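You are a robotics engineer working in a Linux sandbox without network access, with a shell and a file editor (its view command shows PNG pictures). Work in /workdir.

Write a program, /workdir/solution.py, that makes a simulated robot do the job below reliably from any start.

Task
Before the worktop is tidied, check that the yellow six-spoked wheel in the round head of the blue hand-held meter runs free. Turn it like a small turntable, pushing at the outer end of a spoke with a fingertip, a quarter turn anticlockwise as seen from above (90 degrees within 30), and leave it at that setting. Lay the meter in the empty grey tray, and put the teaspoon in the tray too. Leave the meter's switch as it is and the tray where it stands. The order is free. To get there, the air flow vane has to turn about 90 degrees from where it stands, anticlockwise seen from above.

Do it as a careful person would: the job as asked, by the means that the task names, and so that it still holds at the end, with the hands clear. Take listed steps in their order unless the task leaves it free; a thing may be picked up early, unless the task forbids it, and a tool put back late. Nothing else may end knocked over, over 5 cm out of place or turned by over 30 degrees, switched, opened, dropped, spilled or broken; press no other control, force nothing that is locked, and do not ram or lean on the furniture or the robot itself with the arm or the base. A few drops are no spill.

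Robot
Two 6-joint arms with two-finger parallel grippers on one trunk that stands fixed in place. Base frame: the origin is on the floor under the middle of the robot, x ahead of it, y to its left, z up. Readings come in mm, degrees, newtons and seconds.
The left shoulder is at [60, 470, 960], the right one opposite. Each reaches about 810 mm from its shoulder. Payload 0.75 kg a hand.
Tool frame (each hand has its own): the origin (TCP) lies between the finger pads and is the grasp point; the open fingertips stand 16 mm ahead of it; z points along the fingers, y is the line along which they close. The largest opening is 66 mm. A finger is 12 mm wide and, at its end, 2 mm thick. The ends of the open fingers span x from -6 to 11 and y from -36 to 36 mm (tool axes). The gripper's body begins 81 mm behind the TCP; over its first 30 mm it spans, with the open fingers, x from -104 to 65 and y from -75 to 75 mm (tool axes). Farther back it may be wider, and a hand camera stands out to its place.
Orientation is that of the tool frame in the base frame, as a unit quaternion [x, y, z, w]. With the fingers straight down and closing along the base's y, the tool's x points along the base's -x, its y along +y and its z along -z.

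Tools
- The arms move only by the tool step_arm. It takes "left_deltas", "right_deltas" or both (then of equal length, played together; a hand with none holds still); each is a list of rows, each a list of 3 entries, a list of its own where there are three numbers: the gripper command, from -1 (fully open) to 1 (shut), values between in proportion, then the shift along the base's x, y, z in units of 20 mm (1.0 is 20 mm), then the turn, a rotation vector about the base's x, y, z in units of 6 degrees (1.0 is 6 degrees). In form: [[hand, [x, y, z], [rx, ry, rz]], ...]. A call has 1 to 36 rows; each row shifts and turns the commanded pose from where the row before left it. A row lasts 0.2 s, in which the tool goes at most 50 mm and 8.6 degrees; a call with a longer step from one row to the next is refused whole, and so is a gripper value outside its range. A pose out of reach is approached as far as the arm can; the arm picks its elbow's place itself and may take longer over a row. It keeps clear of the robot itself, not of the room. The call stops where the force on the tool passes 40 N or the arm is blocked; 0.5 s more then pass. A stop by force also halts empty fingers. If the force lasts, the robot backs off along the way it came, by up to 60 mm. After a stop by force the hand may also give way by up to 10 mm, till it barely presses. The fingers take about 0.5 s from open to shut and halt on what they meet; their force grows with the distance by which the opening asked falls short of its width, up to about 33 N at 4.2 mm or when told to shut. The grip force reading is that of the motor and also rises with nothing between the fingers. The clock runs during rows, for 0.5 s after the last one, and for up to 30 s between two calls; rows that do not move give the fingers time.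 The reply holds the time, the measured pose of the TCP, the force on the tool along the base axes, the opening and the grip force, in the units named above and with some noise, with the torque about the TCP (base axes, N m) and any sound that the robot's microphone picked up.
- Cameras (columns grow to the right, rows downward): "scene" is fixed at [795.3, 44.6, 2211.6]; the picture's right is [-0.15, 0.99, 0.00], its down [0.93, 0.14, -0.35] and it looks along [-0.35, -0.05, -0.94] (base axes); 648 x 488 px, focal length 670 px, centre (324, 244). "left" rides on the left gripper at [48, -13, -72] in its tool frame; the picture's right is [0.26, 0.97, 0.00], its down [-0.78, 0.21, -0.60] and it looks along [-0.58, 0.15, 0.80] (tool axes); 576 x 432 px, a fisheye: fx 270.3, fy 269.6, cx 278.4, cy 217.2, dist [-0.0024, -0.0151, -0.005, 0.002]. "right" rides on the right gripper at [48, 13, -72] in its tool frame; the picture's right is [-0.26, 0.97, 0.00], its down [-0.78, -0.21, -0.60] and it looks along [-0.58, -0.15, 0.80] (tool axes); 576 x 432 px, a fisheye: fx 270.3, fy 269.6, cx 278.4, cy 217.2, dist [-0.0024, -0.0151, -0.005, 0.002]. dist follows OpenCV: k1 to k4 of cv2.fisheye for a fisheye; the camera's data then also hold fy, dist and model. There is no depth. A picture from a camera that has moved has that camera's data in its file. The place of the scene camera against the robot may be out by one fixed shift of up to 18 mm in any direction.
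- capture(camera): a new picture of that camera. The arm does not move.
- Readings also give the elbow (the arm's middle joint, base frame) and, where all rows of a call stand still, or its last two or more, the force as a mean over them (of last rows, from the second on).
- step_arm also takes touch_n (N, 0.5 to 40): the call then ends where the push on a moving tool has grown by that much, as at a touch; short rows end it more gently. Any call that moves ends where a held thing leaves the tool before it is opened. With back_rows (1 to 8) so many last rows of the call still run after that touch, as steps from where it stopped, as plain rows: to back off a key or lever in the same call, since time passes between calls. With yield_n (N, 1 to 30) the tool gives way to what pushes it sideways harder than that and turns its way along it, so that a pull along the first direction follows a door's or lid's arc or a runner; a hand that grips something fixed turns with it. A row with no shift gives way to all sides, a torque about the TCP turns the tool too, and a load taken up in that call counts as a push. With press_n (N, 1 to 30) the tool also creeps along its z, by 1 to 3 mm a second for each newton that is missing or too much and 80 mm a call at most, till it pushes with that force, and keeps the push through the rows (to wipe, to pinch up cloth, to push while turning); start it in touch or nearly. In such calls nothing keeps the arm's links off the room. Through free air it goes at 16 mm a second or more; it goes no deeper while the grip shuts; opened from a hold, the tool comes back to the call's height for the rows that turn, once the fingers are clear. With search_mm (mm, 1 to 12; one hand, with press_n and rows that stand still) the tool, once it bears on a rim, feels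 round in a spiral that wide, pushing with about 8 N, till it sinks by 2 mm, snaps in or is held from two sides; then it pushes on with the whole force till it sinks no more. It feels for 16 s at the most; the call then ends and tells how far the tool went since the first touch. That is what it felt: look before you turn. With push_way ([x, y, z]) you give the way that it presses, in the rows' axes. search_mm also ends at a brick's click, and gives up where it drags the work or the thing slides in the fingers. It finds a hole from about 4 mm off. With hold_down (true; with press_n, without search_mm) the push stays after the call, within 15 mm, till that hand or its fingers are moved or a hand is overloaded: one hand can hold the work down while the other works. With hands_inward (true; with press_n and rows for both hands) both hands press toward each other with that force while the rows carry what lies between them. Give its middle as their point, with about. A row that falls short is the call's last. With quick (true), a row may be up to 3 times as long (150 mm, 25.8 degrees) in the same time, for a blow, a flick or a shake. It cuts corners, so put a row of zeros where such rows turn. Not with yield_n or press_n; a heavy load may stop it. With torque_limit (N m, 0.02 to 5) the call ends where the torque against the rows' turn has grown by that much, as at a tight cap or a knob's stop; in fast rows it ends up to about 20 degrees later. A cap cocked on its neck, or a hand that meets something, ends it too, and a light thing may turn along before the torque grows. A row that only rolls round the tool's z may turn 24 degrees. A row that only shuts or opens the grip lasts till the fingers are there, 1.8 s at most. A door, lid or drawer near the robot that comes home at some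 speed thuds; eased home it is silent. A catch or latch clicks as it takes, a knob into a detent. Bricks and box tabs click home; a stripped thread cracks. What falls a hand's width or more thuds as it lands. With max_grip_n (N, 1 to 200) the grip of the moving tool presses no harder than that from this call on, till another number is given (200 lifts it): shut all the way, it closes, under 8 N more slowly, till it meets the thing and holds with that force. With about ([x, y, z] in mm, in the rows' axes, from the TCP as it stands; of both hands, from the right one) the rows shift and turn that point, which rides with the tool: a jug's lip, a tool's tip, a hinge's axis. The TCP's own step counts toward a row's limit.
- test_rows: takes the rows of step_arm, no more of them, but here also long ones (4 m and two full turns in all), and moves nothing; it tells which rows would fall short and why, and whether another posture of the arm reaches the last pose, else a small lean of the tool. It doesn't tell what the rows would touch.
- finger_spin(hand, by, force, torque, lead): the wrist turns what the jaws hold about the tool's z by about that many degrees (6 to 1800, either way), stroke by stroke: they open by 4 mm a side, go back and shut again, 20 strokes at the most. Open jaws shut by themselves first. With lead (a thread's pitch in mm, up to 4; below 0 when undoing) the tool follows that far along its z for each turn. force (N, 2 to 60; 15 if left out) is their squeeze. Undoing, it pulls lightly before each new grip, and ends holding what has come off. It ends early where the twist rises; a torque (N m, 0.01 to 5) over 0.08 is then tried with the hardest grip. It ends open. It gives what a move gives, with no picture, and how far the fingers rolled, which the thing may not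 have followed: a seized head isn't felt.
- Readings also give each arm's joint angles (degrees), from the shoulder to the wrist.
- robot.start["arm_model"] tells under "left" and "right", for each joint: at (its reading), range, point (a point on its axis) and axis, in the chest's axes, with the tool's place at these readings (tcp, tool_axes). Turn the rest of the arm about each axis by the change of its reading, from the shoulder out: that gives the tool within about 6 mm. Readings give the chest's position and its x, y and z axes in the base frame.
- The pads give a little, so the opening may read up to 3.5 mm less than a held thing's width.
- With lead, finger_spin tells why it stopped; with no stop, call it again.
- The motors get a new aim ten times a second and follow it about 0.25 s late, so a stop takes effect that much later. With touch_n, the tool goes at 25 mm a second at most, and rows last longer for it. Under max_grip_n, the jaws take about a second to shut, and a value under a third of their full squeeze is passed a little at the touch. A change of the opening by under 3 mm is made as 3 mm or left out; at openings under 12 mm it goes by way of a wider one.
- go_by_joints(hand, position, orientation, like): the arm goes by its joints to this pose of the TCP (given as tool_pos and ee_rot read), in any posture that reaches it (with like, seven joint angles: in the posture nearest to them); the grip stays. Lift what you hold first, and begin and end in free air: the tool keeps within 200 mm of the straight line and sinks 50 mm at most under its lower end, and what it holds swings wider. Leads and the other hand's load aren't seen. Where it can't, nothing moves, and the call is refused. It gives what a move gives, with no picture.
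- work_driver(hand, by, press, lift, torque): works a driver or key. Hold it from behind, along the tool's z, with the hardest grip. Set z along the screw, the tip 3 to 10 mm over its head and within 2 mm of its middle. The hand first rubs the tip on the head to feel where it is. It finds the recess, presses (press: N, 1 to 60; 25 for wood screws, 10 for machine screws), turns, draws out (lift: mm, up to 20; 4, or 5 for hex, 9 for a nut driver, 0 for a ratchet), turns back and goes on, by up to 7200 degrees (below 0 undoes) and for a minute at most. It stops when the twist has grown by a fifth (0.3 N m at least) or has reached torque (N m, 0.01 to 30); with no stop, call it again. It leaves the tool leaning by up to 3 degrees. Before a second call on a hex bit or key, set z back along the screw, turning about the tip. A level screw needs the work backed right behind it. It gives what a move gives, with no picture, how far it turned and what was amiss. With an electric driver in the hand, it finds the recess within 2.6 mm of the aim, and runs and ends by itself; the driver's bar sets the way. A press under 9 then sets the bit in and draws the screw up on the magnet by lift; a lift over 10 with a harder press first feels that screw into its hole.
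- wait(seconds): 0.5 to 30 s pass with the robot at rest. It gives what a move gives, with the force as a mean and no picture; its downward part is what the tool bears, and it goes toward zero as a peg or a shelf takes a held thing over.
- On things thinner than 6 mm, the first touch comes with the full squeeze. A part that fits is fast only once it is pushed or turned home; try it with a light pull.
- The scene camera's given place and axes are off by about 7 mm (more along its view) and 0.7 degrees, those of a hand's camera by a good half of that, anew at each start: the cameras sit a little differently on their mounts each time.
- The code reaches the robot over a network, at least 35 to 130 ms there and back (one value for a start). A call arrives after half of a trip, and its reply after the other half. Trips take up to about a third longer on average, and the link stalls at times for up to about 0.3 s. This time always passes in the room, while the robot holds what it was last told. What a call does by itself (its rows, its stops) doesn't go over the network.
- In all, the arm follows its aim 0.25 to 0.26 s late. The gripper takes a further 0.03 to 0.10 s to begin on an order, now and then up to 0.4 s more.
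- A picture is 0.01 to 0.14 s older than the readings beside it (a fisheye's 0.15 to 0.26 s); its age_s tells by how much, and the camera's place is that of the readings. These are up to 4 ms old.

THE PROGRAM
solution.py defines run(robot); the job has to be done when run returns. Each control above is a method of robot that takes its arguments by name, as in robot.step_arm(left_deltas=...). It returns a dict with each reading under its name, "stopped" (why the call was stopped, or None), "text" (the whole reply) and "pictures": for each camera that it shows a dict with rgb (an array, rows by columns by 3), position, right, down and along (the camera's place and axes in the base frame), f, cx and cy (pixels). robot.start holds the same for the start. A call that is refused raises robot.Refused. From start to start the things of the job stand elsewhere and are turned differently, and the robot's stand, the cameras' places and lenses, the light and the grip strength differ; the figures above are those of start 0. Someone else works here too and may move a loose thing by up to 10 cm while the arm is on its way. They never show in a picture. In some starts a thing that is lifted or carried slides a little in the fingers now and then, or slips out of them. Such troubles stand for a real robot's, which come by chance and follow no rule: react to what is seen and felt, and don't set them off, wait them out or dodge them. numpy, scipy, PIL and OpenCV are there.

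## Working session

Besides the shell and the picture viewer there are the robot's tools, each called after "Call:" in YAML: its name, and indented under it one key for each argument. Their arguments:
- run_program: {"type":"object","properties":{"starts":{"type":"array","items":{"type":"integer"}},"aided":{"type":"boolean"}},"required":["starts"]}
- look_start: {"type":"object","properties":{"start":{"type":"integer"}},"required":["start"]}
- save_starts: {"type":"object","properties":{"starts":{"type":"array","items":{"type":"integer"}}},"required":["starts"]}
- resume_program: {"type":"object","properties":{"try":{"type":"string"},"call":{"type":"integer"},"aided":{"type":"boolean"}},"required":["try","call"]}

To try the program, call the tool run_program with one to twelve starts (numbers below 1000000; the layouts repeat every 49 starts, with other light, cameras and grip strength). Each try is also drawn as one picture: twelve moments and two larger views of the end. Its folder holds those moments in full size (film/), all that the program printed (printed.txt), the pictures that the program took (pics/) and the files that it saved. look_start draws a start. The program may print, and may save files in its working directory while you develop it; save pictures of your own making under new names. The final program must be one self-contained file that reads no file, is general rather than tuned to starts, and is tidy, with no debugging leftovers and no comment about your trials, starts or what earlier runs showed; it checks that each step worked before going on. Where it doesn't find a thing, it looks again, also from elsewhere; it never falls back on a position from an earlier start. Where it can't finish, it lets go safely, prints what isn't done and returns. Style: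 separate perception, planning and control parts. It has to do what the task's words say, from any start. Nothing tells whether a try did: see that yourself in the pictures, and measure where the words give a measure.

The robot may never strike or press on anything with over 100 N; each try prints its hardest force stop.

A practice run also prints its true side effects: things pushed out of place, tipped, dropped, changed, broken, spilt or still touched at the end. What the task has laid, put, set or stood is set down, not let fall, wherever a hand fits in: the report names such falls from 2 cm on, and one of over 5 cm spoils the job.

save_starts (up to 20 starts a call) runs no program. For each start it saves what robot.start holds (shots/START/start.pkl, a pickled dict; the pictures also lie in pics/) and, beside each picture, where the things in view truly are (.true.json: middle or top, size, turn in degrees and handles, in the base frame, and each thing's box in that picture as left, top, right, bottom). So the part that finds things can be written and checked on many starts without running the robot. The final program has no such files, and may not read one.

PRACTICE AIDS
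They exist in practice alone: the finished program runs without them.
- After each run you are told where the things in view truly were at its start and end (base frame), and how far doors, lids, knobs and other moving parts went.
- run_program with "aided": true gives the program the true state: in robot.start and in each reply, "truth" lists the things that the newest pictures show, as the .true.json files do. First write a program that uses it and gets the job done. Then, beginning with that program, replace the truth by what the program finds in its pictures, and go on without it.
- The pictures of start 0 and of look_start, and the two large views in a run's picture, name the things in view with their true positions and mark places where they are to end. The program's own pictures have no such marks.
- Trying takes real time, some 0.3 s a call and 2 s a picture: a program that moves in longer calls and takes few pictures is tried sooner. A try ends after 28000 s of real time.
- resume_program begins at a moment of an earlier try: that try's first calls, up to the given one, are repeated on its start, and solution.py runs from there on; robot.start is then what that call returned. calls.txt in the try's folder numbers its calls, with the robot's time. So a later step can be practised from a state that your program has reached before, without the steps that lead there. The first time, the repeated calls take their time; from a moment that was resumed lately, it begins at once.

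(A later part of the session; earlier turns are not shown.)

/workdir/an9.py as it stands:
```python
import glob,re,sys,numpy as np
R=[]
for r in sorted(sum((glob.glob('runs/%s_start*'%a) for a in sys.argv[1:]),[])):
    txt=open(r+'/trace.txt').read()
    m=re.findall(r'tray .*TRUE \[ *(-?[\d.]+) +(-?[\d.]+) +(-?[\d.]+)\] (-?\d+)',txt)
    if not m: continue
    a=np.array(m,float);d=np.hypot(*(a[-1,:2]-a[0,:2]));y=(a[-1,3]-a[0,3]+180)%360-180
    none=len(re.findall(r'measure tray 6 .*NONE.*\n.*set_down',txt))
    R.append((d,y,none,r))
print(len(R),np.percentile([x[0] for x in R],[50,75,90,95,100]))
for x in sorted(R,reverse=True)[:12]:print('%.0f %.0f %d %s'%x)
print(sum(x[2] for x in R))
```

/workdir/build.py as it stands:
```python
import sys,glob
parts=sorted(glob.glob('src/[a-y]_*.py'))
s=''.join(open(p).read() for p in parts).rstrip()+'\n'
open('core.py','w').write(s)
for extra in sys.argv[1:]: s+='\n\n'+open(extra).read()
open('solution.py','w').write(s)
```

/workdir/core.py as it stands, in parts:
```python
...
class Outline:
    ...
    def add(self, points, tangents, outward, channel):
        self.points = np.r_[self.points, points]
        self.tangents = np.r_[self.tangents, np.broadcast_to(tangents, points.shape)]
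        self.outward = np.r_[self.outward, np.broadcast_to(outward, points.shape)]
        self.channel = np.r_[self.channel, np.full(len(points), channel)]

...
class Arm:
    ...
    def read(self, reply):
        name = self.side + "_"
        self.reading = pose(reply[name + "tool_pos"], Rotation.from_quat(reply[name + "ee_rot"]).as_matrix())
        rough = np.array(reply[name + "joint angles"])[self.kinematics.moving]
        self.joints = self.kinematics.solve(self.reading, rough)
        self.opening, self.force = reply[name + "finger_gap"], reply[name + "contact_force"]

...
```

Call:
run_program:
  starts: [153,133,148,151,154,157,160,163,166,169,172,175]
  aided: true

```text
start 153: the program ran to its end; ended at 273 s after 168 calls; force stops 0; side effects: none; picture: runs/037_start153/film.png
truly, at the start (base frame, mm): air flow vane middle [369.0, 209.0, 925.0], turned to -0.0 degrees (shut 0.0, open 360.0); air flow meter middle [405.0, 159.0, 929.0], turned 36.0 degrees; door kit tray top [398.0, -118.0, 918.0], turned 106.0 degrees; teaspoon middle [385.0, -345.0, 922.0], turned 106.0 degrees; air flow meter switch middle [441.0, 111.0, 956.0], turned to -0.0 degrees (shut 0.0, open 50.0); door kit tray middle [398.0, -118.0, 935.0], turned 106.0 degrees; second wood screw middle [650.0, 60.0, 973.0], slid to -0.0 (shut 0.0, open 20.0); first wood screw middle [650.0, 160.0, 973.0], slid to -0.0 (shut 0.0, open 20.0); oak knob middle [605.0, 260.0, 929.0], turned -90.0 degrees; fixing rail middle [650.0, 60.0, 938.0], turned -90.0 degrees; first panel cam middle [635.0, -270.0, 933.0], turned to 0.0 degrees (shut 0.0, open 180.0)
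truly, at the end (base frame, mm): air flow vane middle [372.0, -71.0, 929.0], turned to 88.6 degrees (shut 0.0, open 360.0); air flow meter middle [390.0, -129.0, 933.0], turned 17.0 degrees; door kit tray top [398.0, -118.0, 918.0], turned 106.0 degrees; teaspoon middle [442.0, -94.0, 926.0], turned -71.0 degrees; moisture meter switch middle [647.0, -626.0, 956.0], turned to -0.0 degrees (shut 0.0, open 50.0); air flow meter switch middle [408.0, -187.0, 960.0], turned to -0.0 degrees (shut 0.0, open 50.0)
truly, parts that move: air flow vane turns from 0 (shut) to 360 (open) degrees: -0 at the start, -0.9 to 88.7 on the way, 88.6 at the end; air flow meter switch turns from 0 (shut) to 50 (open) degrees: -0 at the start, -0 to -0 on the way, -0 at the end; second wood screw slides from 0 (shut) to 20 (open) mm: -0 at the start, -0 to -0 on the way, -0 at the end; first wood screw slides from 0 (shut) to 20 (open) mm: -0 at the start, -0 to -0 on the way, -0 at the end; first panel cam turns from 0 (shut) to 180 (open) degrees: 0 at the start, 0 to 0 on the way, 0 at the end; moisture meter switch turns from 0 (shut) to 50 (open) degrees: -0 at the start, -0 to -0 on the way, -0 at the end; driver battery release key turns from 0 (shut) to 14 (open) degrees: -0 at the start, -0 to -0 on the way, -0 at the end; cordless driver trigger slides from 0 (shut) to 7 (open) mm: -0 at the start, -0 to -0 on the way, -0 at the end
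Trouble: the teaspoon was lost from sight.
t 273 calls 168 wheel 88.4

start 133: the program ran to its end; ended at 252 s after 158 calls; force stops 0; side effects: none; picture: runs/037_start133/film.png
truly, at the start (base frame, mm): air flow vane middle [350.0, 191.0, 925.0], turned to -0.0 degrees (shut 0.0, open 360.0); air flow meter middle [344.0, 130.0, 929.0], turned -6.0 degrees; door kit tray top [404.0, -87.0, 918.0], turned -88.0 degrees; teaspoon middle [444.0, -287.0, 922.0], turned 134.0 degrees; air flow meter switch middle [338.0, 71.0, 956.0], turned to -0.0 degrees (shut 0.0, open 50.0); door kit tray middle [404.0, -87.0, 935.0], turned -88.0 degrees; first wood screw middle [600.0, 160.0, 973.0], slid to -0.0 (shut 0.0, open 20.0); second wood screw middle [600.0, 60.0, 973.0], slid to -0.0 (shut 0.0, open 20.0); oak knob middle [555.0, 260.0, 929.0], turned -90.0 degrees; fixing rail middle [600.0, 60.0, 938.0], turned -90.0 degrees; third wood screw middle [600.0, -40.0, 953.0], slid to 20.5 (shut 0.0, open 20.0); first panel cam middle [585.0, -270.0, 933.0], turned to 0.0 degrees (shut 0.0, open 180.0)
truly, at the end (base frame, mm): air flow vane middle [385.0, -30.0, 929.0], turned to 87.6 degrees (shut 0.0, open 360.0); air flow meter middle [388.0, -92.0, 933.0], turned 3.0 degrees; door kit tray top [405.0, -87.0, 918.0], turned -88.0 degrees; teaspoon middle [451.0, -83.0, 926.0], turned 89.0 degrees; moisture meter switch middle [597.0, -626.0, 956.0], turned to -0.0 degrees (shut 0.0, open 50.0); second panel cam middle [585.0, -390.0, 933.0], turned to 0.0 degrees (shut 0.0, open 180.0); battery pack middle [608.0, 421.0, 951.0], turned -85.0 degrees; moisture meter middle [637.0, -631.0, 929.0], turned -98.0 degrees
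truly, parts that move: air flow vane turns from 0 (shut) to 360 (open) degrees: -0 at the start, -0 to 87.6 on the way, 87.6 at the end; air flow meter switch turns from 0 (shut) to 50 (open) degrees: -0 at the start, -0 to -0 on the way, -0 at the end; first wood screw slides from 0 (shut) to 20 (open) mm: -0 at the start, -0 to -0 on the way, -0 at the end; second wood screw slides from 0 (shut) to 20 (open) mm: -0 at the start, -0 to -0 on the way, -0 at the end; third wood screw slides from 0 (shut) to 20 (open) mm: 20.5 at the start, 20.5 to 20.5 on the way, 20.5 at the end; first panel cam turns from 0 (shut) to 180 (open) degrees: 0 at the start, 0 to 0 on the way, 0 at the end; driver battery release key turns from 0 (shut) to 14 (open) degrees: -0 at the start, -0 to -0 on the way, -0 at the end; moisture meter switch turns from 0 (shut) to 50 (open) degrees: -0 at the start, -0 to -0 on the way, -0 at the end
Trouble: the teaspoon was lost from sight.
t 252 calls 158 wheel 87.4

start 148: the program ran to its end; ended at 276 s after 174 calls; force stops 0; side effects: none; picture: runs/037_start148/film.png
truly, at the start (base frame, mm): air flow vane middle [493.0, 223.0, 925.0], turned to -0.0 degrees (shut 0.0, open 360.0); air flow meter middle [494.0, 284.0, 929.0], turned 179.0 degrees; door kit tray top [393.0, 61.0, 918.0], turned -12.0 degrees; teaspoon middle [389.0, -128.0, 922.0], turned 109.0 degrees; door kit tray middle [393.0, 61.0, 935.0], turned -12.0 degrees; air flow meter switch middle [494.0, 344.0, 956.0], turned to -0.0 degrees (shut 0.0, open 50.0); first wood screw middle [600.0, 260.0, 973.0], slid to -0.0 (shut 0.0, open 20.0); second wood screw middle [600.0, 160.0, 973.0], slid to -0.0 (shut 0.0, open 20.0); moisture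 meter switch middle [597.0, -525.0, 956.0], turned to -0.0 degrees (shut 0.0, open 50.0); oak knob middle [555.0, 360.0, 929.0], turned -90.0 degrees; fixing rail middle [600.0, 160.0, 938.0], turned -90.0 degrees; second panel cam middle [585.0, -290.0, 933.0], turned to 0.0 degrees (shut 0.0, open 180.0); moisture meter middle [638.0, -531.0, 929.0], turned -98.0 degrees; second standing dowel middle [660.0, -350.0, 946.0], slid to 0.0 (shut 0.0, open 11.0); driver battery release key middle [611.0, 464.0, 951.0], turned to -0.0 degrees (shut 0.0, open 14.0)
truly, at the end (base frame, mm): air flow vane middle [342.0, 98.0, 929.0], turned to 100.3 degrees (shut 0.0, open 360.0); air flow meter middle [401.0, 85.0, 933.0], turned 77.0 degrees; door kit tray top [393.0, 61.0, 918.0], turned -12.0 degrees; teaspoon middle [386.0, 27.0, 926.0], turned -13.0 degrees; moisture meter switch middle [597.0, -525.0, 956.0], turned to -0.0 degrees (shut 0.0, open 50.0); cabinet leg middle [580.0, 680.0, 955.0], turned -90.0 degrees; battery pack middle [608.0, 521.0, 951.0], turned -85.0 degrees; driver battery release key middle [611.0, 464.0, 951.0], turned to -0.0 degrees (shut 0.0, open 14.0); oak knob middle [555.0, 360.0, 929.0], turned -90.0 degrees; moisture meter middle [638.0, -531.0, 929.0], turned -98.0 degrees
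truly, parts that move: air flow vane turns from 0 (shut) to 360 (open) degrees: -0 at the start, -0 to 100.3 on the way, 100.3 at the end; air flow meter switch turns from 0 (shut) to 50 (open) degrees: -0 at the start, -0 to -0 on the way, -0 at the end; first wood screw slides from 0 (shut) to 20 (open) mm: -0 at the start, -0 to -0 on the way, -0 at the end; second wood screw slides from 0 (shut) to 20 (open) mm: -0 at the start, -0 to -0 on the way, -0 at the end; moisture meter switch turns from 0 (shut) to 50 (open) degrees: -0 at the start, -0 to -0 on the way, -0 at the end; second panel cam turns from 0 (shut) to 180 (open) degrees: 0 at the start, 0 to 0 on the way, 0 at the end; second standing dowel slides from 0 (shut) to 11 (open) mm: 0 at the start, 0 to 0 on the way, 0 at the end; driver battery release key turns from 0 (shut) to 14 (open) degrees: -0 at the start, -0 to -0 on the way, -0 at the end
Trouble: stopped in row 7 (right hand): the held thing left the tool; the commanded pose is now the measured one.
t 276 calls 174 wheel 100.0

start 151: the program ran to its end; ended at 297 s after 184 calls; force stops 0; side effects: none; picture: runs/037_start151/film.png
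truly, at the start (base frame, mm): air flow vane middle [393.0, 203.0, 925.0], turned to -0.0 degrees (shut 0.0, open 360.0); air flow meter middle [453.0, 195.0, 929.0], turned 83.0 degrees; door kit tray top [394.0, 51.0, 918.0], turned 1.0 degrees; teaspoon middle [497.0, -191.0, 922.0], turned 126.0 degrees; door kit tray middle [394.0, 51.0, 935.0], turned 1.0 degrees; air flow meter switch middle [513.0, 188.0, 956.0], turned to -0.0 degrees (shut 0.0, open 50.0); first wood screw middle [650.0, 260.0, 973.0], slid to -0.0 (shut 0.0, open 20.0); first panel cam middle [635.0, -170.0, 933.0], turned to 0.0 degrees (shut 0.0, open 180.0); second wood screw middle [650.0, 160.0, 973.0], slid to -0.0 (shut 0.0, open 20.0); oak knob middle [605.0, 360.0, 929.0], turned -90.0 degrees; third wood screw middle [650.0, 60.0, 953.0], slid to 20.5 (shut 0.0, open 20.0); fixing rail middle [650.0, 160.0, 938.0], turned -90.0 degrees
truly, at the end (base frame, mm): air flow vane middle [455.0, 69.0, 929.0], turned to 91.3 degrees (shut 0.0, open 360.0); air flow meter middle [394.0, 68.0, 933.0], turned -89.0 degrees; door kit tray top [394.0, 51.0, 918.0], turned 1.0 degrees; teaspoon middle [402.0, 11.0, 926.0], turned 0.0 degrees; moisture meter switch middle [647.0, -525.0, 956.0], turned to -0.0 degrees (shut 0.0, open 50.0)
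truly, parts that move: air flow vane turns from 0 (shut) to 360 (open) degrees: -0 at the start, -2.4 to 91.3 on the way, 91.3 at the end; air flow meter switch turns from 0 (shut) to 50 (open) degrees: -0 at the start, -0 to -0 on the way, -0 at the end; first wood screw slides from 0 (shut) to 20 (open) mm: -0 at the start, -0 to -0 on the way, -0 at the end; first panel cam turns from 0 (shut) to 180 (open) degrees: 0 at the start, 0 to 0 on the way, 0 at the end; second wood screw slides from 0 (shut) to 20 (open) mm: -0 at the start, -0 to -0 on the way, -0 at the end; third wood screw slides from 0 (shut) to 20 (open) mm: 20.5 at the start, 20.5 to 20.5 on the way, 20.5 at the end; moisture meter switch turns from 0 (shut) to 50 (open) degrees: -0 at the start, -0 to -0 on the way, -0 at the end; driver battery release key turns from 0 (shut) to 14 (open) degrees: -0 at the start, -0 to -0 on the way, -0 at the end
Trouble: stopped in row 8 (left hand): the held thing left the tool; the commanded pose is now the measured one.
t 297 calls 184 wheel 91.5

start 154: the program ran to its end; ended at 434 s after 256 calls; force stops 0; side effects: none; picture: runs/037_start154/film.png
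truly, at the start (base frame, mm): air flow vane middle [513.0, 240.0, 925.0], turned to -0.0 degrees (shut 0.0, open 360.0); air flow meter middle [453.0, 231.0, 929.0], turned -82.0 degrees; door kit tray top [475.0, -104.0, 918.0], turned -91.0 degrees; teaspoon middle [398.0, -342.0, 922.0], turned -63.0 degrees; door kit tray middle [475.0, -104.0, 935.0], turned -91.0 degrees; screw carton middle [650.0, 700.0, 942.0], turned -82.0 degrees; cabinet leg middle [630.0, 580.0, 955.0], turned -90.0 degrees; first panel cam middle [635.0, -270.0, 933.0], turned to 0.0 degrees (shut 0.0, open 180.0); second panel cam middle [635.0, -390.0, 933.0], turned to 0.0 degrees (shut 0.0, open 180.0); second wood screw middle [650.0, 60.0, 973.0], slid to -0.0 (shut 0.0, open 20.0); first standing dowel middle [710.0, -210.0, 946.0], slid to 0.0 (shut 0.0, open 11.0); air flow meter switch middle [393.0, 222.0, 956.0], turned to -0.0 degrees (shut 0.0, open 50.0); drawer side panel middle [670.0, -330.0, 924.0], turned -90.0 degrees
truly, at the end (base frame, mm): air flow vane middle [452.0, -43.0, 929.0], turned to 104.6 degrees (shut 0.0, open 360.0); air flow meter middle [451.0, -105.0, 933.0], turned 0.0 degrees; door kit tray top [475.0, -104.0, 918.0], turned -91.0 degrees; teaspoon middle [511.0, -106.0, 926.0], turned 88.0 degrees; cabinet leg middle [630.0, 580.0, 955.0], turned -90.0 degrees; moisture meter switch middle [647.0, -626.0, 956.0], turned to -0.0 degrees (shut 0.0, open 50.0)
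truly, parts that move: air flow vane turns from 0 (shut) to 360 (open) degrees: -0 at the start, -8.7 to 104.6 on the way, 104.6 at the end; first panel cam turns from 0 (shut) to 180 (open) degrees: 0 at the start, 0 to 0 on the way, 0 at the end; second panel cam turns from 0 (shut) to 180 (open) degrees: 0 at the start, 0 to 0 on the way, 0 at the end; second wood screw slides from 0 (shut) to 20 (open) mm: -0 at the start, -0 to -0 on the way, -0 at the end; first standing dowel slides from 0 (shut) to 11 (open) mm: 0 at the start, 0 to 0 on the way, 0 at the end; air flow meter switch turns from 0 (shut) to 50 (open) degrees: -0 at the start, -0 to -0 on the way, -0 at the end; driver battery release key turns from 0 (shut) to 14 (open) degrees: -0 at the start, -0 to -0 on the way, -0 at the end; first wood screw slides from 0 (shut) to 20 (open) mm: -0 at the start, -0 to -0 on the way, -0 at the end
Trouble: the teaspoon was lost from sight.
t 434 calls 256 wheel 104.8

start 157: the program ran to its end; ended at 228 s after 147 calls; force stops 0; side effects: none; picture: runs/037_start157/film.png
truly, at the start (base frame, mm): air flow vane middle [426.0, 170.0, 925.0], turned to -0.0 degrees (shut 0.0, open 360.0); air flow meter middle [463.0, 219.0, 929.0], turned 143.0 degrees; door kit tray top [427.0, -7.0, 918.0], turned -32.0 degrees; teaspoon middle [466.0, -260.0, 922.0], turned 40.0 degrees; door kit tray middle [427.0, -7.0, 935.0], turned -32.0 degrees; air flow meter switch middle [499.0, 268.0, 956.0], turned to -0.0 degrees (shut 0.0, open 50.0); second wood screw middle [650.0, 160.0, 973.0], slid to -0.0 (shut 0.0, open 20.0); first wood screw middle [650.0, 260.0, 973.0], slid to -0.0 (shut 0.0, open 20.0); fixing rail middle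 [650.0, 160.0, 938.0], turned -90.0 degrees; oak knob middle [605.0, 360.0, 929.0], turned -90.0 degrees; first panel cam middle [635.0, -170.0, 933.0], turned to 0.0 degrees (shut 0.0, open 180.0); second panel cam middle [635.0, -290.0, 933.0], turned to 0.0 degrees (shut 0.0, open 180.0)
truly, at the end (base frame, mm): air flow vane middle [487.0, -29.0, 929.0], turned to 95.2 degrees (shut 0.0, open 360.0); air flow meter middle [436.0, 5.0, 933.0], turned -123.0 degrees; door kit tray top [427.0, -7.0, 918.0], turned -32.0 degrees; teaspoon middle [406.0, -41.0, 926.0], turned 146.0 degrees; moisture meter switch middle [647.0, -526.0, 956.0], turned to -0.0 degrees (shut 0.0, open 50.0)
truly, parts that move: air flow vane turns from 0 (shut) to 360 (open) degrees: -0 at the start, -0.2 to 95.2 on the way, 95.2 at the end; air flow meter switch turns from 0 (shut) to 50 (open) degrees: -0 at the start, -0 to -0 on the way, -0 at the end; second wood screw slides from 0 (shut) to 20 (open) mm: -0 at the start, -0 to -0 on the way, -0 at the end; first wood screw slides from 0 (shut) to 20 (open) mm: -0 at the start, -0 to -0 on the way, -0 at the end; first panel cam turns from 0 (shut) to 180 (open) degrees: 0 at the start, 0 to 0 on the way, 0 at the end; second panel cam turns from 0 (shut) to 180 (open) degrees: 0 at the start, 0 to 0 on the way, 0 at the end; driver battery release key turns from 0 (shut) to 14 (open) degrees: -0 at the start, -0 to -0 on the way, -0 at the end; cordless driver trigger slides from 0 (shut) to 7 (open) mm: -0 at the start, -0 to -0 on the way, -0 at the end
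t 228 calls 147 wheel 95.4

start 160: the program ran to its end; ended at 251 s after 155 calls; force stops 0; side effects: none; picture: runs/037_start160/film.png
truly, at the start (base frame, mm): air flow vane middle [427.0, 201.0, 925.0], turned to -0.0 degrees (shut 0.0, open 360.0); air flow meter middle [419.0, 140.0, 929.0], turned -7.0 degrees; door kit tray top [396.0, -104.0, 918.0], turned 77.0 degrees; teaspoon middle [375.0, -331.0, 922.0], turned 59.0 degrees; air flow meter switch middle [412.0, 81.0, 956.0], turned to -0.0 degrees (shut 0.0, open 50.0); door kit tray middle [396.0, -104.0, 935.0], turned 77.0 degrees; second wood screw middle [650.0, 60.0, 973.0], slid to -0.0 (shut 0.0, open 20.0); first wood screw middle [650.0, 160.0, 973.0], slid to -0.0 (shut 0.0, open 20.0); fixing rail middle [650.0, 60.0, 938.0], turned -90.0 degrees; oak knob middle [605.0, 260.0, 929.0], turned -90.0 degrees; third wood screw middle [650.0, -40.0, 953.0], slid to 20.5 (shut 0.0, open 20.0); first panel cam middle [635.0, -270.0, 933.0], turned to 0.0 degrees (shut 0.0, open 180.0)
truly, at the end (base frame, mm): air flow vane middle [392.0, -41.0, 929.0], turned to 99.6 degrees (shut 0.0, open 360.0); air flow meter middle [379.0, -101.0, 933.0], turned -12.0 degrees; door kit tray top [397.0, -103.0, 918.0], turned 77.0 degrees; teaspoon middle [440.0, -114.0, 926.0], turned 77.0 degrees; moisture meter switch middle [647.0, -626.0, 956.0], turned to -0.0 degrees (shut 0.0, open 50.0)
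truly, parts that move: air flow vane turns from 0 (shut) to 360 (open) degrees: -0 at the start, -2.3 to 99.6 on the way, 99.6 at the end; air flow meter switch turns from 0 (shut) to 50 (open) degrees: -0 at the start, -0 to -0 on the way, -0 at the end; second wood screw slides from 0 (shut) to 20 (open) mm: -0 at the start, -0 to -0 on the way, -0 at the end; first wood screw slides from 0 (shut) to 20 (open) mm: -0 at the start, -0 to -0 on the way, -0 at the end; third wood screw slides from 0 (shut) to 20 (open) mm: 20.5 at the start, 20.5 to 20.5 on the way, 20.5 at the end; first panel cam turns from 0 (shut) to 180 (open) degrees: 0 at the start, 0 to 0 on the way, 0 at the end; moisture meter switch turns from 0 (shut) to 50 (open) degrees: -0 at the start, -0 to -0 on the way, -0 at the end; driver battery release key turns from 0 (shut) to 14 (open) degrees: -0 at the start, -0 to -0 on the way, -0 at the end
t 251 calls 155 wheel 99.8

start 163: the program ran to its end; ended at 265 s after 154 calls; force stops 0; side effects: none; picture: runs/037_start163/film.png
truly, at the start (base frame, mm): air flow vane middle [319.0, 181.0, 925.0], turned to -0.0 degrees (shut 0.0, open 360.0); air flow meter middle [378.0, 198.0, 929.0], turned 106.0 degrees; door kit tray top [369.0, 6.0, 918.0], turned -157.0 degrees; teaspoon middle [430.0, -287.0, 922.0], turned -63.0 degrees; door kit tray middle [369.0, 6.0, 935.0], turned -157.0 degrees; air flow meter switch middle [436.0, 214.0, 956.0], turned to -0.0 degrees (shut 0.0, open 50.0); second wood screw middle [600.0, 110.0, 973.0], slid to -0.0 (shut 0.0, open 20.0); first wood screw middle [600.0, 210.0, 973.0], slid to -0.0 (shut 0.0, open 20.0); fixing rail middle [600.0, 110.0, 938.0], turned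 -90.0 degrees; first panel cam middle [585.0, -220.0, 933.0], turned to 0.0 degrees (shut 0.0, open 180.0); oak knob middle [555.0, 310.0, 929.0], turned -90.0 degrees; first standing dowel middle [660.0, -160.0, 946.0], slid to 0.0 (shut 0.0, open 11.0); second panel cam middle [585.0, -340.0, 933.0], turned to 0.0 degrees (shut 0.0, open 180.0); drawer side panel middle [620.0, -280.0, 924.0], turned -90.0 degrees
truly, at the end (base frame, mm): air flow vane middle [417.0, 53.0, 929.0], turned to 89.1 degrees (shut 0.0, open 360.0); air flow meter middle [360.0, 29.0, 933.0], turned -67.0 degrees; door kit tray top [369.0, 6.0, 918.0], turned -157.0 degrees; teaspoon middle [391.0, -28.0, 926.0], turned 23.0 degrees; moisture meter switch middle [597.0, -576.0, 956.0], turned to -0.0 degrees (shut 0.0, open 50.0); moisture meter middle [637.0, -581.0, 929.0], turned -98.0 degrees
truly, parts that move: air flow vane turns from 0 (shut) to 360 (open) degrees: -0 at the start, -0 to 89.1 on the way, 89.1 at the end; air flow meter switch turns from 0 (shut) to 50 (open) degrees: -0 at the start, -0 to -0 on the way, -0 at the end; second wood screw slides from 0 (shut) to 20 (open) mm: -0 at the start, -0 to -0 on the way, -0 at the end; first wood screw slides from 0 (shut) to 20 (open) mm: -0 at the start, -0 to -0 on the way, -0 at the end; first panel cam turns from 0 (shut) to 180 (open) degrees: 0 at the start, 0 to 0 on the way, 0 at the end; first standing dowel slides from 0 (shut) to 11 (open) mm: 0 at the start, 0 to 0 on the way, 0 at the end; second panel cam turns from 0 (shut) to 180 (open) degrees: 0 at the start, 0 to 0 on the way, 0 at the end; moisture meter switch turns from 0 (shut) to 50 (open) degrees: -0 at the start, -0 to -0 on the way, -0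 at the end
Trouble: the teaspoon was lost from sight.
t 265 calls 154 wheel 89.0

start 166: the program ran to its end; ended at 228 s after 139 calls; force stops 0; side effects: none; picture: runs/037_start166/film.png
truly, at the start (base frame, mm): air flow vane middle [384.0, 104.0, 925.0], turned to -0.0 degrees (shut 0.0, open 360.0); air flow meter middle [444.0, 97.0, 929.0], turned 84.0 degrees; door kit tray top [385.0, -60.0, 918.0], turned -180.0 degrees; teaspoon middle [336.0, -202.0, 922.0], turned 17.0 degrees; door kit tray middle [385.0, -60.0, 935.0], turned -180.0 degrees; air flow meter switch middle [504.0, 90.0, 956.0], turned to -0.0 degrees (shut 0.0, open 50.0); second wood screw middle [600.0, 60.0, 973.0], slid to -0.0 (shut 0.0, open 20.0); first panel cam middle [585.0, -270.0, 933.0], turned to 0.0 degrees (shut 0.0, open 180.0); first wood screw middle [600.0, 160.0, 973.0], slid to -0.0 (shut 0.0, open 20.0); third wood screw middle [600.0, -40.0, 953.0], slid to 20.5 (shut 0.0, open 20.0); fixing rail middle [600.0, 60.0, 938.0], turned -90.0 degrees; oak knob middle [555.0, 260.0, 929.0], turned -90.0 degrees; first standing dowel middle [660.0, -210.0, 946.0], slid to 0.0 (shut 0.0, open 11.0); drawer side panel middle [620.0, -330.0, 924.0], turned -90.0 degrees
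truly, at the end (base frame, mm): air flow vane middle [329.0, -41.0, 929.0], turned to 95.6 degrees (shut 0.0, open 360.0); air flow meter middle [390.0, -42.0, 933.0], turned 90.0 degrees; door kit tray top [385.0, -60.0, 918.0], turned 180.0 degrees; teaspoon middle [386.0, -105.0, 926.0], turned 180.0 degrees; moisture meter switch middle [597.0, -625.0, 956.0], turned to -0.0 degrees (shut 0.0, open 50.0); moisture meter middle [638.0, -631.0, 929.0], turned -98.0 degrees
truly, parts that move: air flow vane turns from 0 (shut) to 360 (open) degrees: -0 at the start, -1.6 to 95.6 on the way, 95.6 at the end; air flow meter switch turns from 0 (shut) to 50 (open) degrees: -0 at the start, -0 to -0 on the way, -0 at the end; second wood screw slides from 0 (shut) to 20 (open) mm: -0 at the start, -0 to -0 on the way, -0 at the end; first panel cam turns from 0 (shut) to 180 (open) degrees: 0 at the start, 0 to 0 on the way, 0 at the end; first wood screw slides from 0 (shut) to 20 (open) mm: -0 at the start, -0 to -0 on the way, -0 at the end; third wood screw slides from 0 (shut) to 20 (open) mm: 20.5 at the start, 20.5 to 20.5 on the way, 20.5 at the end; first standing dowel slides from 0 (shut) to 11 (open) mm: 0 at the start, 0 to 0 on the way, 0 at the end; moisture meter switch turns from 0 (shut) to 50 (open) degrees: -0 at the start, -0 to -0 on the way, -0 at the end
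t 228 calls 139 wheel 95.4

start 169: the program ran to its end; ended at 317 s after 199 calls; force stops 0; side effects: none; picture: runs/037_start169/film.png
truly, at the start (base frame, mm): air flow vane middle [447.0, 337.0, 925.0], turned to -0.0 degrees (shut 0.0, open 360.0); air flow meter middle [490.0, 293.0, 929.0], turned 44.0 degrees; door kit tray top [451.0, -123.0, 918.0], turned 114.0 degrees; teaspoon middle [462.0, -350.0, 922.0], turned 74.0 degrees; door kit tray middle [451.0, -123.0, 935.0], turned 114.0 degrees; air flow meter switch middle [531.0, 250.0, 956.0], turned to -0.0 degrees (shut 0.0, open 50.0); oak knob middle [605.0, 260.0, 929.0], turned -90.0 degrees; first wood screw middle [650.0, 160.0, 973.0], slid to -0.0 (shut 0.0, open 20.0); second wood screw middle [650.0, 60.0, 973.0], slid to -0.0 (shut 0.0, open 20.0); fixing rail middle [650.0, 60.0, 938.0], turned -90.0 degrees; first panel cam middle [635.0, -270.0, 933.0], turned to 0.0 degrees (shut 0.0, open 180.0)
truly, at the end (base frame, mm): air flow vane middle [470.0, -191.0, 929.0], turned to 89.8 degrees (shut 0.0, open 360.0); air flow meter middle [438.0, -138.0, 933.0], turned -148.0 degrees; door kit tray top [452.0, -122.0, 918.0], turned 114.0 degrees; teaspoon middle [489.0, -102.0, 926.0], turned 114.0 degrees; cabinet leg middle [630.0, 580.0, 955.0], turned -90.0 degrees; moisture meter switch middle [647.0, -626.0, 956.0], turned to -0.0 degrees (shut 0.0, open 50.0)
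truly, parts that move: air flow vane turns from 0 (shut) to 360 (open) degrees: -0 at the start, -0 to 89.8 on the way, 89.8 at the end; air flow meter switch turns from 0 (shut) to 50 (open) degrees: -0 at the start, -0 to -0 on the way, -0 at the end; first wood screw slides from 0 (shut) to 20 (open) mm: -0 at the start, -0 to -0 on the way, -0 at the end; second wood screw slides from 0 (shut) to 20 (open) mm: -0 at the start, -0 to -0 on the way, -0 at the end; first panel cam turns from 0 (shut) to 180 (open) degrees: 0 at the start, 0 to 0 on the way, 0 at the end; driver battery release key turns from 0 (shut) to 14 (open) degrees: -0 at the start, -0 to -0 on the way, -0 at the end; cordless driver trigger slides from 0 (shut) to 7 (open) mm: -0 at the start, -0 to -0 on the way, -0 at the end; driver chuck turns from 0 (shut) to 360 (open) degrees: -0 at the start, -0 to -0 on the way, -0 at the end
t 317 calls 199 wheel 89.7

start 172: the program ran to its end; ended at 382 s after 235 calls; force stops 0; side effects: none; picture: runs/037_start172/film.png
truly, at the start (base frame, mm): air flow vane middle [574.0, 316.0, 925.0], turned to -0.0 degrees (shut 0.0, open 360.0); air flow meter middle [514.0, 328.0, 929.0], turned -102.0 degrees; door kit tray top [509.0, 83.0, 918.0], turned -120.0 degrees; teaspoon middle [577.0, -228.0, 922.0], turned -112.0 degrees; air flow meter switch middle [455.0, 341.0, 956.0], turned to -0.0 degrees (shut 0.0, open 50.0); door kit tray middle [509.0, 83.0, 935.0], turned -120.0 degrees; second wood screw middle [700.0, 210.0, 973.0], slid to -0.0 (shut 0.0, open 20.0); first panel cam middle [685.0, -120.0, 933.0], turned to 0.0 degrees (shut 0.0, open 180.0)
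truly, at the end (base frame, mm): air flow vane middle [509.0, 11.0, 929.0], turned to 95.7 degrees (shut 0.0, open 360.0); air flow meter middle [530.0, 69.0, 933.0], turned 160.0 degrees; door kit tray top [509.0, 83.0, 918.0], turned -120.0 degrees; teaspoon middle [487.0, 94.0, 926.0], turned 76.0 degrees
truly, parts that move: air flow vane turns from 0 (shut) to 360 (open) degrees: -0 at the start, -1.3 to 95.7 on the way, 95.7 at the end; air flow meter switch turns from 0 (shut) to 50 (open) degrees: -0 at the start, -0 to -0 on the way, -0 at the end; second wood screw slides from 0 (shut) to 20 (open) mm: -0 at the start, -0 to -0 on the way, -0 at the end; first panel cam turns from 0 (shut) to 180 (open) degrees: 0 at the start, 0 to 0 on the way, 0 at the end; first wood screw slides from 0 (shut) to 20 (open) mm: -0 at the start, -0 to -0 on the way, -0 at the end; cordless driver trigger slides from 0 (shut) to 7 (open) mm: -0 at the start, -0 to -0 on the way, -0 at the end; driver chuck turns from 0 (shut) to 360 (open) degrees: -0 at the start, -0 to -0 on the way, -0 at the end; driver battery release key turns from 0 (shut) to 14 (open) degrees: -0 at the start, -0 to -0 on the way, -0 at the end
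t 382 calls 235 wheel 96.2

start 175: the program ran to its end; ended at 231 s after 148 calls; force stops 0; side effects: none; picture: runs/037_start175/film.png
truly, at the start (base frame, mm): air flow vane middle [397.0, 217.0, 925.0], turned to -0.0 degrees (shut 0.0, open 360.0); air flow meter middle [354.0, 261.0, 929.0], turned -135.0 degrees; door kit tray top [386.0, 35.0, 918.0], turned -94.0 degrees; teaspoon middle [478.0, -244.0, 922.0], turned -89.0 degrees; air flow meter switch middle [312.0, 304.0, 956.0], turned to -0.0 degrees (shut 0.0, open 50.0); door kit tray middle [386.0, 35.0, 935.0], turned -94.0 degrees; first wood screw middle [600.0, 210.0, 973.0], slid to -0.0 (shut 0.0, open 20.0); second wood screw middle [600.0, 110.0, 973.0], slid to -0.0 (shut 0.0, open 20.0); oak knob middle [555.0, 310.0, 929.0], turned -90.0 degrees; fixing rail middle [600.0, 110.0, 938.0], turned -90.0 degrees; first panel cam middle [585.0, -220.0, 933.0], turned to 0.0 degrees (shut 0.0, open 180.0); cross screwdriver middle [700.0, 90.0, 929.0], turned -87.0 degrees; first standing dowel middle [660.0, -160.0, 946.0], slid to 0.0 (shut 0.0, open 11.0); drawer side panel middle [620.0, -280.0, 924.0], turned -90.0 degrees; second panel cam middle [585.0, -340.0, 933.0], turned to 0.0 degrees (shut 0.0, open 180.0); battery pack middle [608.0, 471.0, 951.0], turned -85.0 degrees
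truly, at the end (base frame, mm): air flow vane middle [401.0, -29.0, 929.0], turned to 97.8 degrees (shut 0.0, open 360.0); air flow meter middle [407.0, 32.0, 933.0], turned 174.0 degrees; door kit tray top [386.0, 36.0, 918.0], turned -94.0 degrees; teaspoon middle [339.0, 33.0, 926.0], turned 88.0 degrees; moisture meter switch middle [597.0, -576.0, 956.0], turned to -0.0 degrees (shut 0.0, open 50.0); moisture meter middle [637.0, -581.0, 929.0], turned -98.0 degrees; second panel cam middle [585.0, -340.0, 933.0], turned to 0.0 degrees (shut 0.0, open 180.0)
truly, parts that move: air flow vane turns from 0 (shut) to 360 (open) degrees: -0 at the start, -1 to 97.8 on the way, 97.8 at the end; air flow meter switch turns from 0 (shut) to 50 (open) degrees: -0 at the start, -0 to -0 on the way, -0 at the end; first wood screw slides from 0 (shut) to 20 (open) mm: -0 at the start, -0 to -0 on the way, -0 at the end; second wood screw slides from 0 (shut) to 20 (open) mm: -0 at the start, -0 to -0 on the way, -0 at the end; first panel cam turns from 0 (shut) to 180 (open) degrees: 0 at the start, 0 to 0 on the way, 0 at the end; first standing dowel slides from 0 (shut) to 11 (open) mm: 0 at the start, 0 to 0 on the way, 0 at the end; second panel cam turns from 0 (shut) to 180 (open) degrees: 0 at the start, 0 to 0 on the way, 0 at the end; moisture meter switch turns from 0 (shut) to 50 (open) degrees: -0 at the start, -0 to -0 on the way, -0 at the end
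t 231 calls 148 wheel 97.9
```

```bash
cd /workdir && python an14.py 037; python an10.py 037 | tail -8; python an9.py 037 | head -4; grep -h "STOP\|SOUND\|Error" runs/037_*/trace.txt | cut -c1-150; python - <<'EOF'
import ast,re,collections
src=open('core.py').read();t=ast.parse(src)
names=collections.Counter(re.findall(r'[A-Za-z_]\w*',src))
defs=set()
for n in ast.walk(t):
    if isinstance(n,(ast.FunctionDef,ast.ClassDef)):defs.add(n.name)
    if isinstance(n,ast.Name) and isinstance(n.ctx,ast.Store):defs.add(n.id)
    if isinstance(n,ast.Attribute) and isinstance(n.ctx,ast.Store):defs.add(n.attr)
    if isinstance(n,ast.alias):defs.add(n.asname or n.name)
    if isinstance(n,ast.arg):defs.add(n.arg)
print('used once:',[d for d in defs if names[d]<2])
for f in ast.walk(t):
    if isinstance(f,ast.FunctionDef):
        st={n.id for n in ast.walk(f) if isinstance(n,ast.Name) and isinstance(n.ctx,ast.Store)}|{a.arg for a in f.args.args}
        ld={n.id for n in ast.walk(f) if isinstance(n,ast.Name) and isinstance(n.ctx,ast.Load)}
        if st-ld-{'_','self'}:print(f.name,st-ld-{'_','self'})
print(re.findall(r'.*(?:truth|open\(|pickle|print\().*',src))
EOF
```

```text
12 mean [ 3.3  1.2 -0.3  0. ] rms [7.  3.6 1.6 0. ]
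 18.5  -5.4    0 0 037_start172
  9.1   6.9    3 0 037_start153
 -6.3   4.7    2 0 037_start175
  7.0   3.9    0 0 037_start163
  2.4   4.1   -3 0 037_start133
  7.3  -1.9   -1 0 037_start151
  1.0   3.0    0 0 037_start166
 -4.4  -0.8    1 1 left p34 037_start133
 -2.5   2.8   -2 1 left p12 037_start175
 -1.3   3.1   -1 1 left p12 037_start157
 -2.8  -1.1   -1 1 left p-0 037_start148
 -2.1  -0.0    1 1 left p-27 037_start160
 -1.4  -0.0    1 1 right p-27 037_start154
 -0.7  -1.0    0 1 left p-0 037_start151
  0.7   0.7    0 1 left p-0 037_start163
12 [0.         1.         1.37279221 1.41421356 1.41421356]
1 0 0 runs/037_start169
1 0 0 runs/037_start160
1 0 0 runs/037_start175
193.4 #123   STOP stopped in row 7 (right hand): the held thing left the tool; the commanded pose is now the measured one F [5.6 3.9 3. ] gap 0.0
124.2 #73   STOP stopped in row 8 (left hand): the held thing left the tool; the commanded pose is now the measured one F [-0.9  1.8 -1.4] gap 0.0
used once: ['run']
['def footprint(shape):', '    return pose(np.outer(WORKTOP_Z - apply(tilted, footprint(shape))[..., 2].min(1), (0, 0, 1))) @ tilted', '        points = footprint(shape) * (1 if shape is METER else 0.7)', '    outline = apply(places, footprint(shape))', '    outline = apply(places, footprint(shape))', '        points = np.concatenate([apply(places, footprint(SPOON)), apply(tools, jaw_points(release))], 1)', '    points = apply(tools, np.r_[apply(inverse(hold), footprint(shape)), hand_points()])', '            print("Trouble: %s." % trouble)', '        print("The hands are not clear: %s." % trouble)', '        print("Not done: %s." % name)']
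```

```bash
cd /workdir && cat src/e_kin.py; sed -n '/^def meter_pattern/,/^def tray_pattern/p' core.py
```

```text
# ======================================================================================
# Planning
# ======================================================================================

class Kinematics:
    """One arm's six moving joints, from the model that the robot gives.

    forward() and solve() deal in poses as the motors read them, all else in true poses. Between the
    two lie a turn about the TCP (skew) and a difference in height (sag), which the camera shows.
    """

    def __init__(self, start, side):
        model = start["arm_model"][side]
        chest = pose(start["chest position"], np.array(start["chest axes"]).T)
        self.moving = [i for i, (low, high) in enumerate(model["range"]) if high > low]
        self.rest = np.array(model["at"])[self.moving]
        self.limits = np.array(model["range"])[self.moving]
        self.points = apply(chest, model["point"])[self.moving]
        self.axes = unit(np.array(model["axis"])[self.moving] @ chest[:3, :3].T)
        self.tool = chest @ pose(model["tcp"], Rotation.from_matrix(np.array(model["tool_axes"]).T).as_matrix())
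        self.shoulder, elbow, _, wrist = self.points[1:5]
        self.hand_length = np.linalg.norm(self.tool[:3, 3] - wrist)
        self.upper_arm, self.forearm = np.linalg.norm(elbow - self.shoulder), np.linalg.norm(wrist - elbow)
        self.arm_length = self.upper_arm + self.forearm
        self.skew, self.sag = np.eye(3), np.zeros(3)

    def as_true(self, reading):
        return pose(reading[:3, 3] + self.sag, self.skew @ reading[:3, :3])

    def as_read(self, tool):
        return pose(tool[:3, 3] - self.sag, self.skew.T @ tool[:3, :3])

    def forward(self, joints):
        """The tool's pose, and how it shifts and turns for a degree of each joint."""
        chain, axes, points = np.eye(4), [], []
        for axis, point, rotation in zip(self.axes, self.points, turn(self.axes * (joints - self.rest)[:, None])):
            axes.append(chain[:3, :3] @ axis)
            points.append(apply(chain, point))
            chain = chain @ pose(point - rotation @ point, rotation)
        tool = chain @ self.tool
        return tool, np.c_[np.radians(np.cross(axes, tool[:3, 3] - np.array(points))), axes].T

    def solve(self, target, joints):
        """Joint angles for a tool pose, near the given ones."""
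        joints = np.array(joints, float)
        for _ in range(40):
            tool, slopes = self.forward(joints)
            error = np.r_[target[:3, 3] - tool[:3, 3], turn_between(tool, target)]
            step = np.linalg.solve(slopes.T @ slopes + 1e-4 * np.eye(6), slopes.T @ error)
            joints += step * min(1, 20 / max(np.abs(step).max(), 1e-9))
            if np.abs(step).max() < 1e-3:
                break
        return joints

    def wrist(self, tools):
        """Where the wrist is, seen from the shoulder."""
        return tools[..., :3, 3] - self.sag - self.hand_length * tools[..., :3, 2] @ self.skew - self.shoulder

    def slack(self, tools):
        """How far the arm is from being stretched straight at these tool poses."""
        return self.arm_length - np.linalg.norm(self.wrist(tools), axis=-1)

    def bend(self, tools):
        """The angle between the forearm and the hand at these tool poses."""
        wrist = self.wrist(tools)
        span = np.linalg.norm(wrist, axis=-1, keepdims=True)
        cosine = np.minimum((self.forearm ** 2 + span ** 2 - self.upper_arm ** 2) / (2 * self.forearm * span), 1)
        rise = np.arcsin(wrist[..., 2:] / span) - np.arccos(cosine)
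        forearm = np.cos(rise) * unit(wrist * [1, 1, 0]) + np.sin(rise) * [0, 0, 1]
        return np.degrees(np.arccos(np.clip((forearm * (tools[..., :3, 2] @ self.skew)).sum(-1), -1, 1)))

    def roll(self, tools):
        """Nearly the last joint's angle at these tool poses: 0 with the camera toward the shoulder."""
        back = self.wrist(tools) * [-1, -1, 0]
        return np.degrees(np.arctan2((back * tools[..., :3, 1]).sum(-1), (back * tools[..., :3, 0]).sum(-1)))

    def turned_for_slack(self, tools, axes, limit):
        """The poses, turned about axes through the TCP as far as it takes to reach them well, up to a limit."""
        gain = np.radians(self.hand_length) * (unit(self.wrist(tools)) * np.cross(axes, tools[..., :3, 2])).sum(-1)
        angles = np.clip(np.maximum(GOOD_SLACK - self.slack(tools), 0) * gain / (gain ** 2 + 0.5), -limit, limit)
        rotations = turn((axes * angles[..., None]).reshape(-1, 3)).reshape(axes.shape + (3,))
        return pose(tools[..., :3, 3], rotations @ tools[..., :3, :3])

    def leaned(self, tools, limit):
        """The poses, leaned toward a finger where that helps to reach them."""
        return self.turned_for_slack(tools, unit(np.cross(tools[..., :3, 1], (0, 0, 1))), limit)

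    def tipped(self, tools):
        """The poses, tipped toward the shoulder where that helps to reach them."""
        return self.turned_for_slack(tools, unit(np.cross(self.wrist(tools), (0, 0, 1))), HOVER_TIP)

    def within_reach(self, tool):
        """The pose itself or, if that is out of reach, one tipped and then drawn toward the shoulder."""
        outward = unit(self.wrist(tool) * [1, 1, 0])
        tip = max(np.clip((LEAST_SLACK - self.slack(tool)) / 3, 0, 6), self.bend(tool) - MOST_BEND)
        tool = pose(tool[:3, 3], turn(tip * np.cross(outward, (0, 0, 1))) @ tool[:3, :3])
        wrist = self.wrist(tool)
        excess = np.hypot(*wrist[:2]) - np.sqrt((self.arm_length - LEAST_SLACK) ** 2 - wrist[2] ** 2)
        return pose(-max(excess, 0) * outward) @ tool

    def path(self, start, end, step):
        """Tool poses on the straight line between two, turning the way round that the last joint allows."""
        paths = []
        for spin in wrap(yaw_of(end) - yaw_of(start)) + np.array([0, -360, 360]):
            spun = turn([0, 0, spin]) @ start[:3, :3]
            lean = turn_between(pose(rotation=spun), end)
            count = np.ceil(max(distance(start, end) / step, (abs(spin) + np.linalg.norm(lean)) / 7, 1))
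            shares = np.linspace(0, 1, int(count) + 1)[:, None]
            paths.append(pose(start[:3, 3] + shares * (end[:3, 3] - start[:3, 3]),
                              turn((shares - 1) * [0, 0, spin]) @ turn(shares * lean) @ spun))
        return next((path[1:] for path in paths if np.abs(np.diff(self.roll(path))).max() < 180), paths[0][1:])

    def lookout(self, point, height):
        """A tool pose from which the hand's camera sees a point on the worktop."""
        back = (self.shoulder - point) * [1, 1, 0]
        for away in range(0, 400, 10):
            tool = pose(np.r_[point[:2], WORKTOP_Z + height] + away * unit(back),
                        hand_down(np.degrees(np.arctan2(back[1], back[0])), min(away / 12, 20)))
            if self.slack(tool) > GOOD_SLACK:
                break
        return tool


def hand_down(yaw, pitch=0.0):
    """Tool axes with the fingers down and the camera on the side that yaw points to; pitch leans
    the hand toward that side."""
    return turn(np.multiply.outer(yaw, [0, 0, 1])) @ turn(np.multiply.outer(pitch, [0, 1, 0])) @ np.diag([1.0, -1, -1])
def meter_pattern(view, glare=0.0):
    """glare is how much a wheel counts that the light has robbed of its colour."""
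    blue, yellow = ramp(view.tint, 0.62, 0.9), glare + (1 - glare) * ramp(view.tint, -0.25, -0.55)
    angles = np.arange(0, 360, 20.0)
    wheel = HUB + np.concatenate([radius * heading(angles + radius) for radius in (4, 9, 13)])
    ring = HUB * [1, 1, 0] + [0, 0, RING_TOP] + 25.7 * heading(angles)
    body = grid((-82, -70, -58, -46, -34, -18, 17, 28), (-21, -15, 15, 21), [BODY[4]])
    around = np.r_[border(-95, 95, -33, 33, (0, 24), 24), grid((-9, 0, 8), (-17, -6, 6, 17), [BODY[4]])]
    return Pattern(view, HUB, [(wheel, yellow, 1), (ring, ramp(view.tint, 0.3, 0.8), 0.7), (body, blue, 1),
                               (around, 1 - blue, 1)], 2)


def toppled_pattern(view):
    """The meter on its side shows as a plain blue bar."""
    blue = ramp(view.tint, 0.62, 0.9)
    top = grid((-25, -10, 10, 25, -80, -65, -45, 45, 65, 80), (-7, 0, 7), (28, 48))
    return Pattern(view, (0, 0, 0), [(top[:24], blue, 1), (top[24:], blue, 1),
                                     (border(-100, 100, -32, 32, (10, 50), 20), 1 - blue, 1)])


def tray_sides(eye):
    """Each side of the tray: the ends of its rim, its outward direction and whether an eye at this
    point of the tray's frame sees the wall from outside."""
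    corners = np.r_[TRAY_OUTSIDE, TRAY_TOP] * np.array([[1, -1, 1], [1, 1, 1], [-1, 1, 1], [-1, -1, 1]])
    for index, outward in enumerate(heading(np.arange(0, 360, 90.0))):
        yield corners[[index, (index + 1) % 4]], outward, (eye - corners[index]) @ outward > 0


def tray_pattern(view, guess=None):
```

```bash
cd /workdir && python build.py && cmp core.py solution.py && wc -l solution.py && grep -c "trace\|pickle\|truth" solution.py; cp solution.py old/solution_clean1.py; md5sum solution.py
```

```text
1683 solution.py
0
c1097c07ce617fe38447e010cc46624a  solution.py
```

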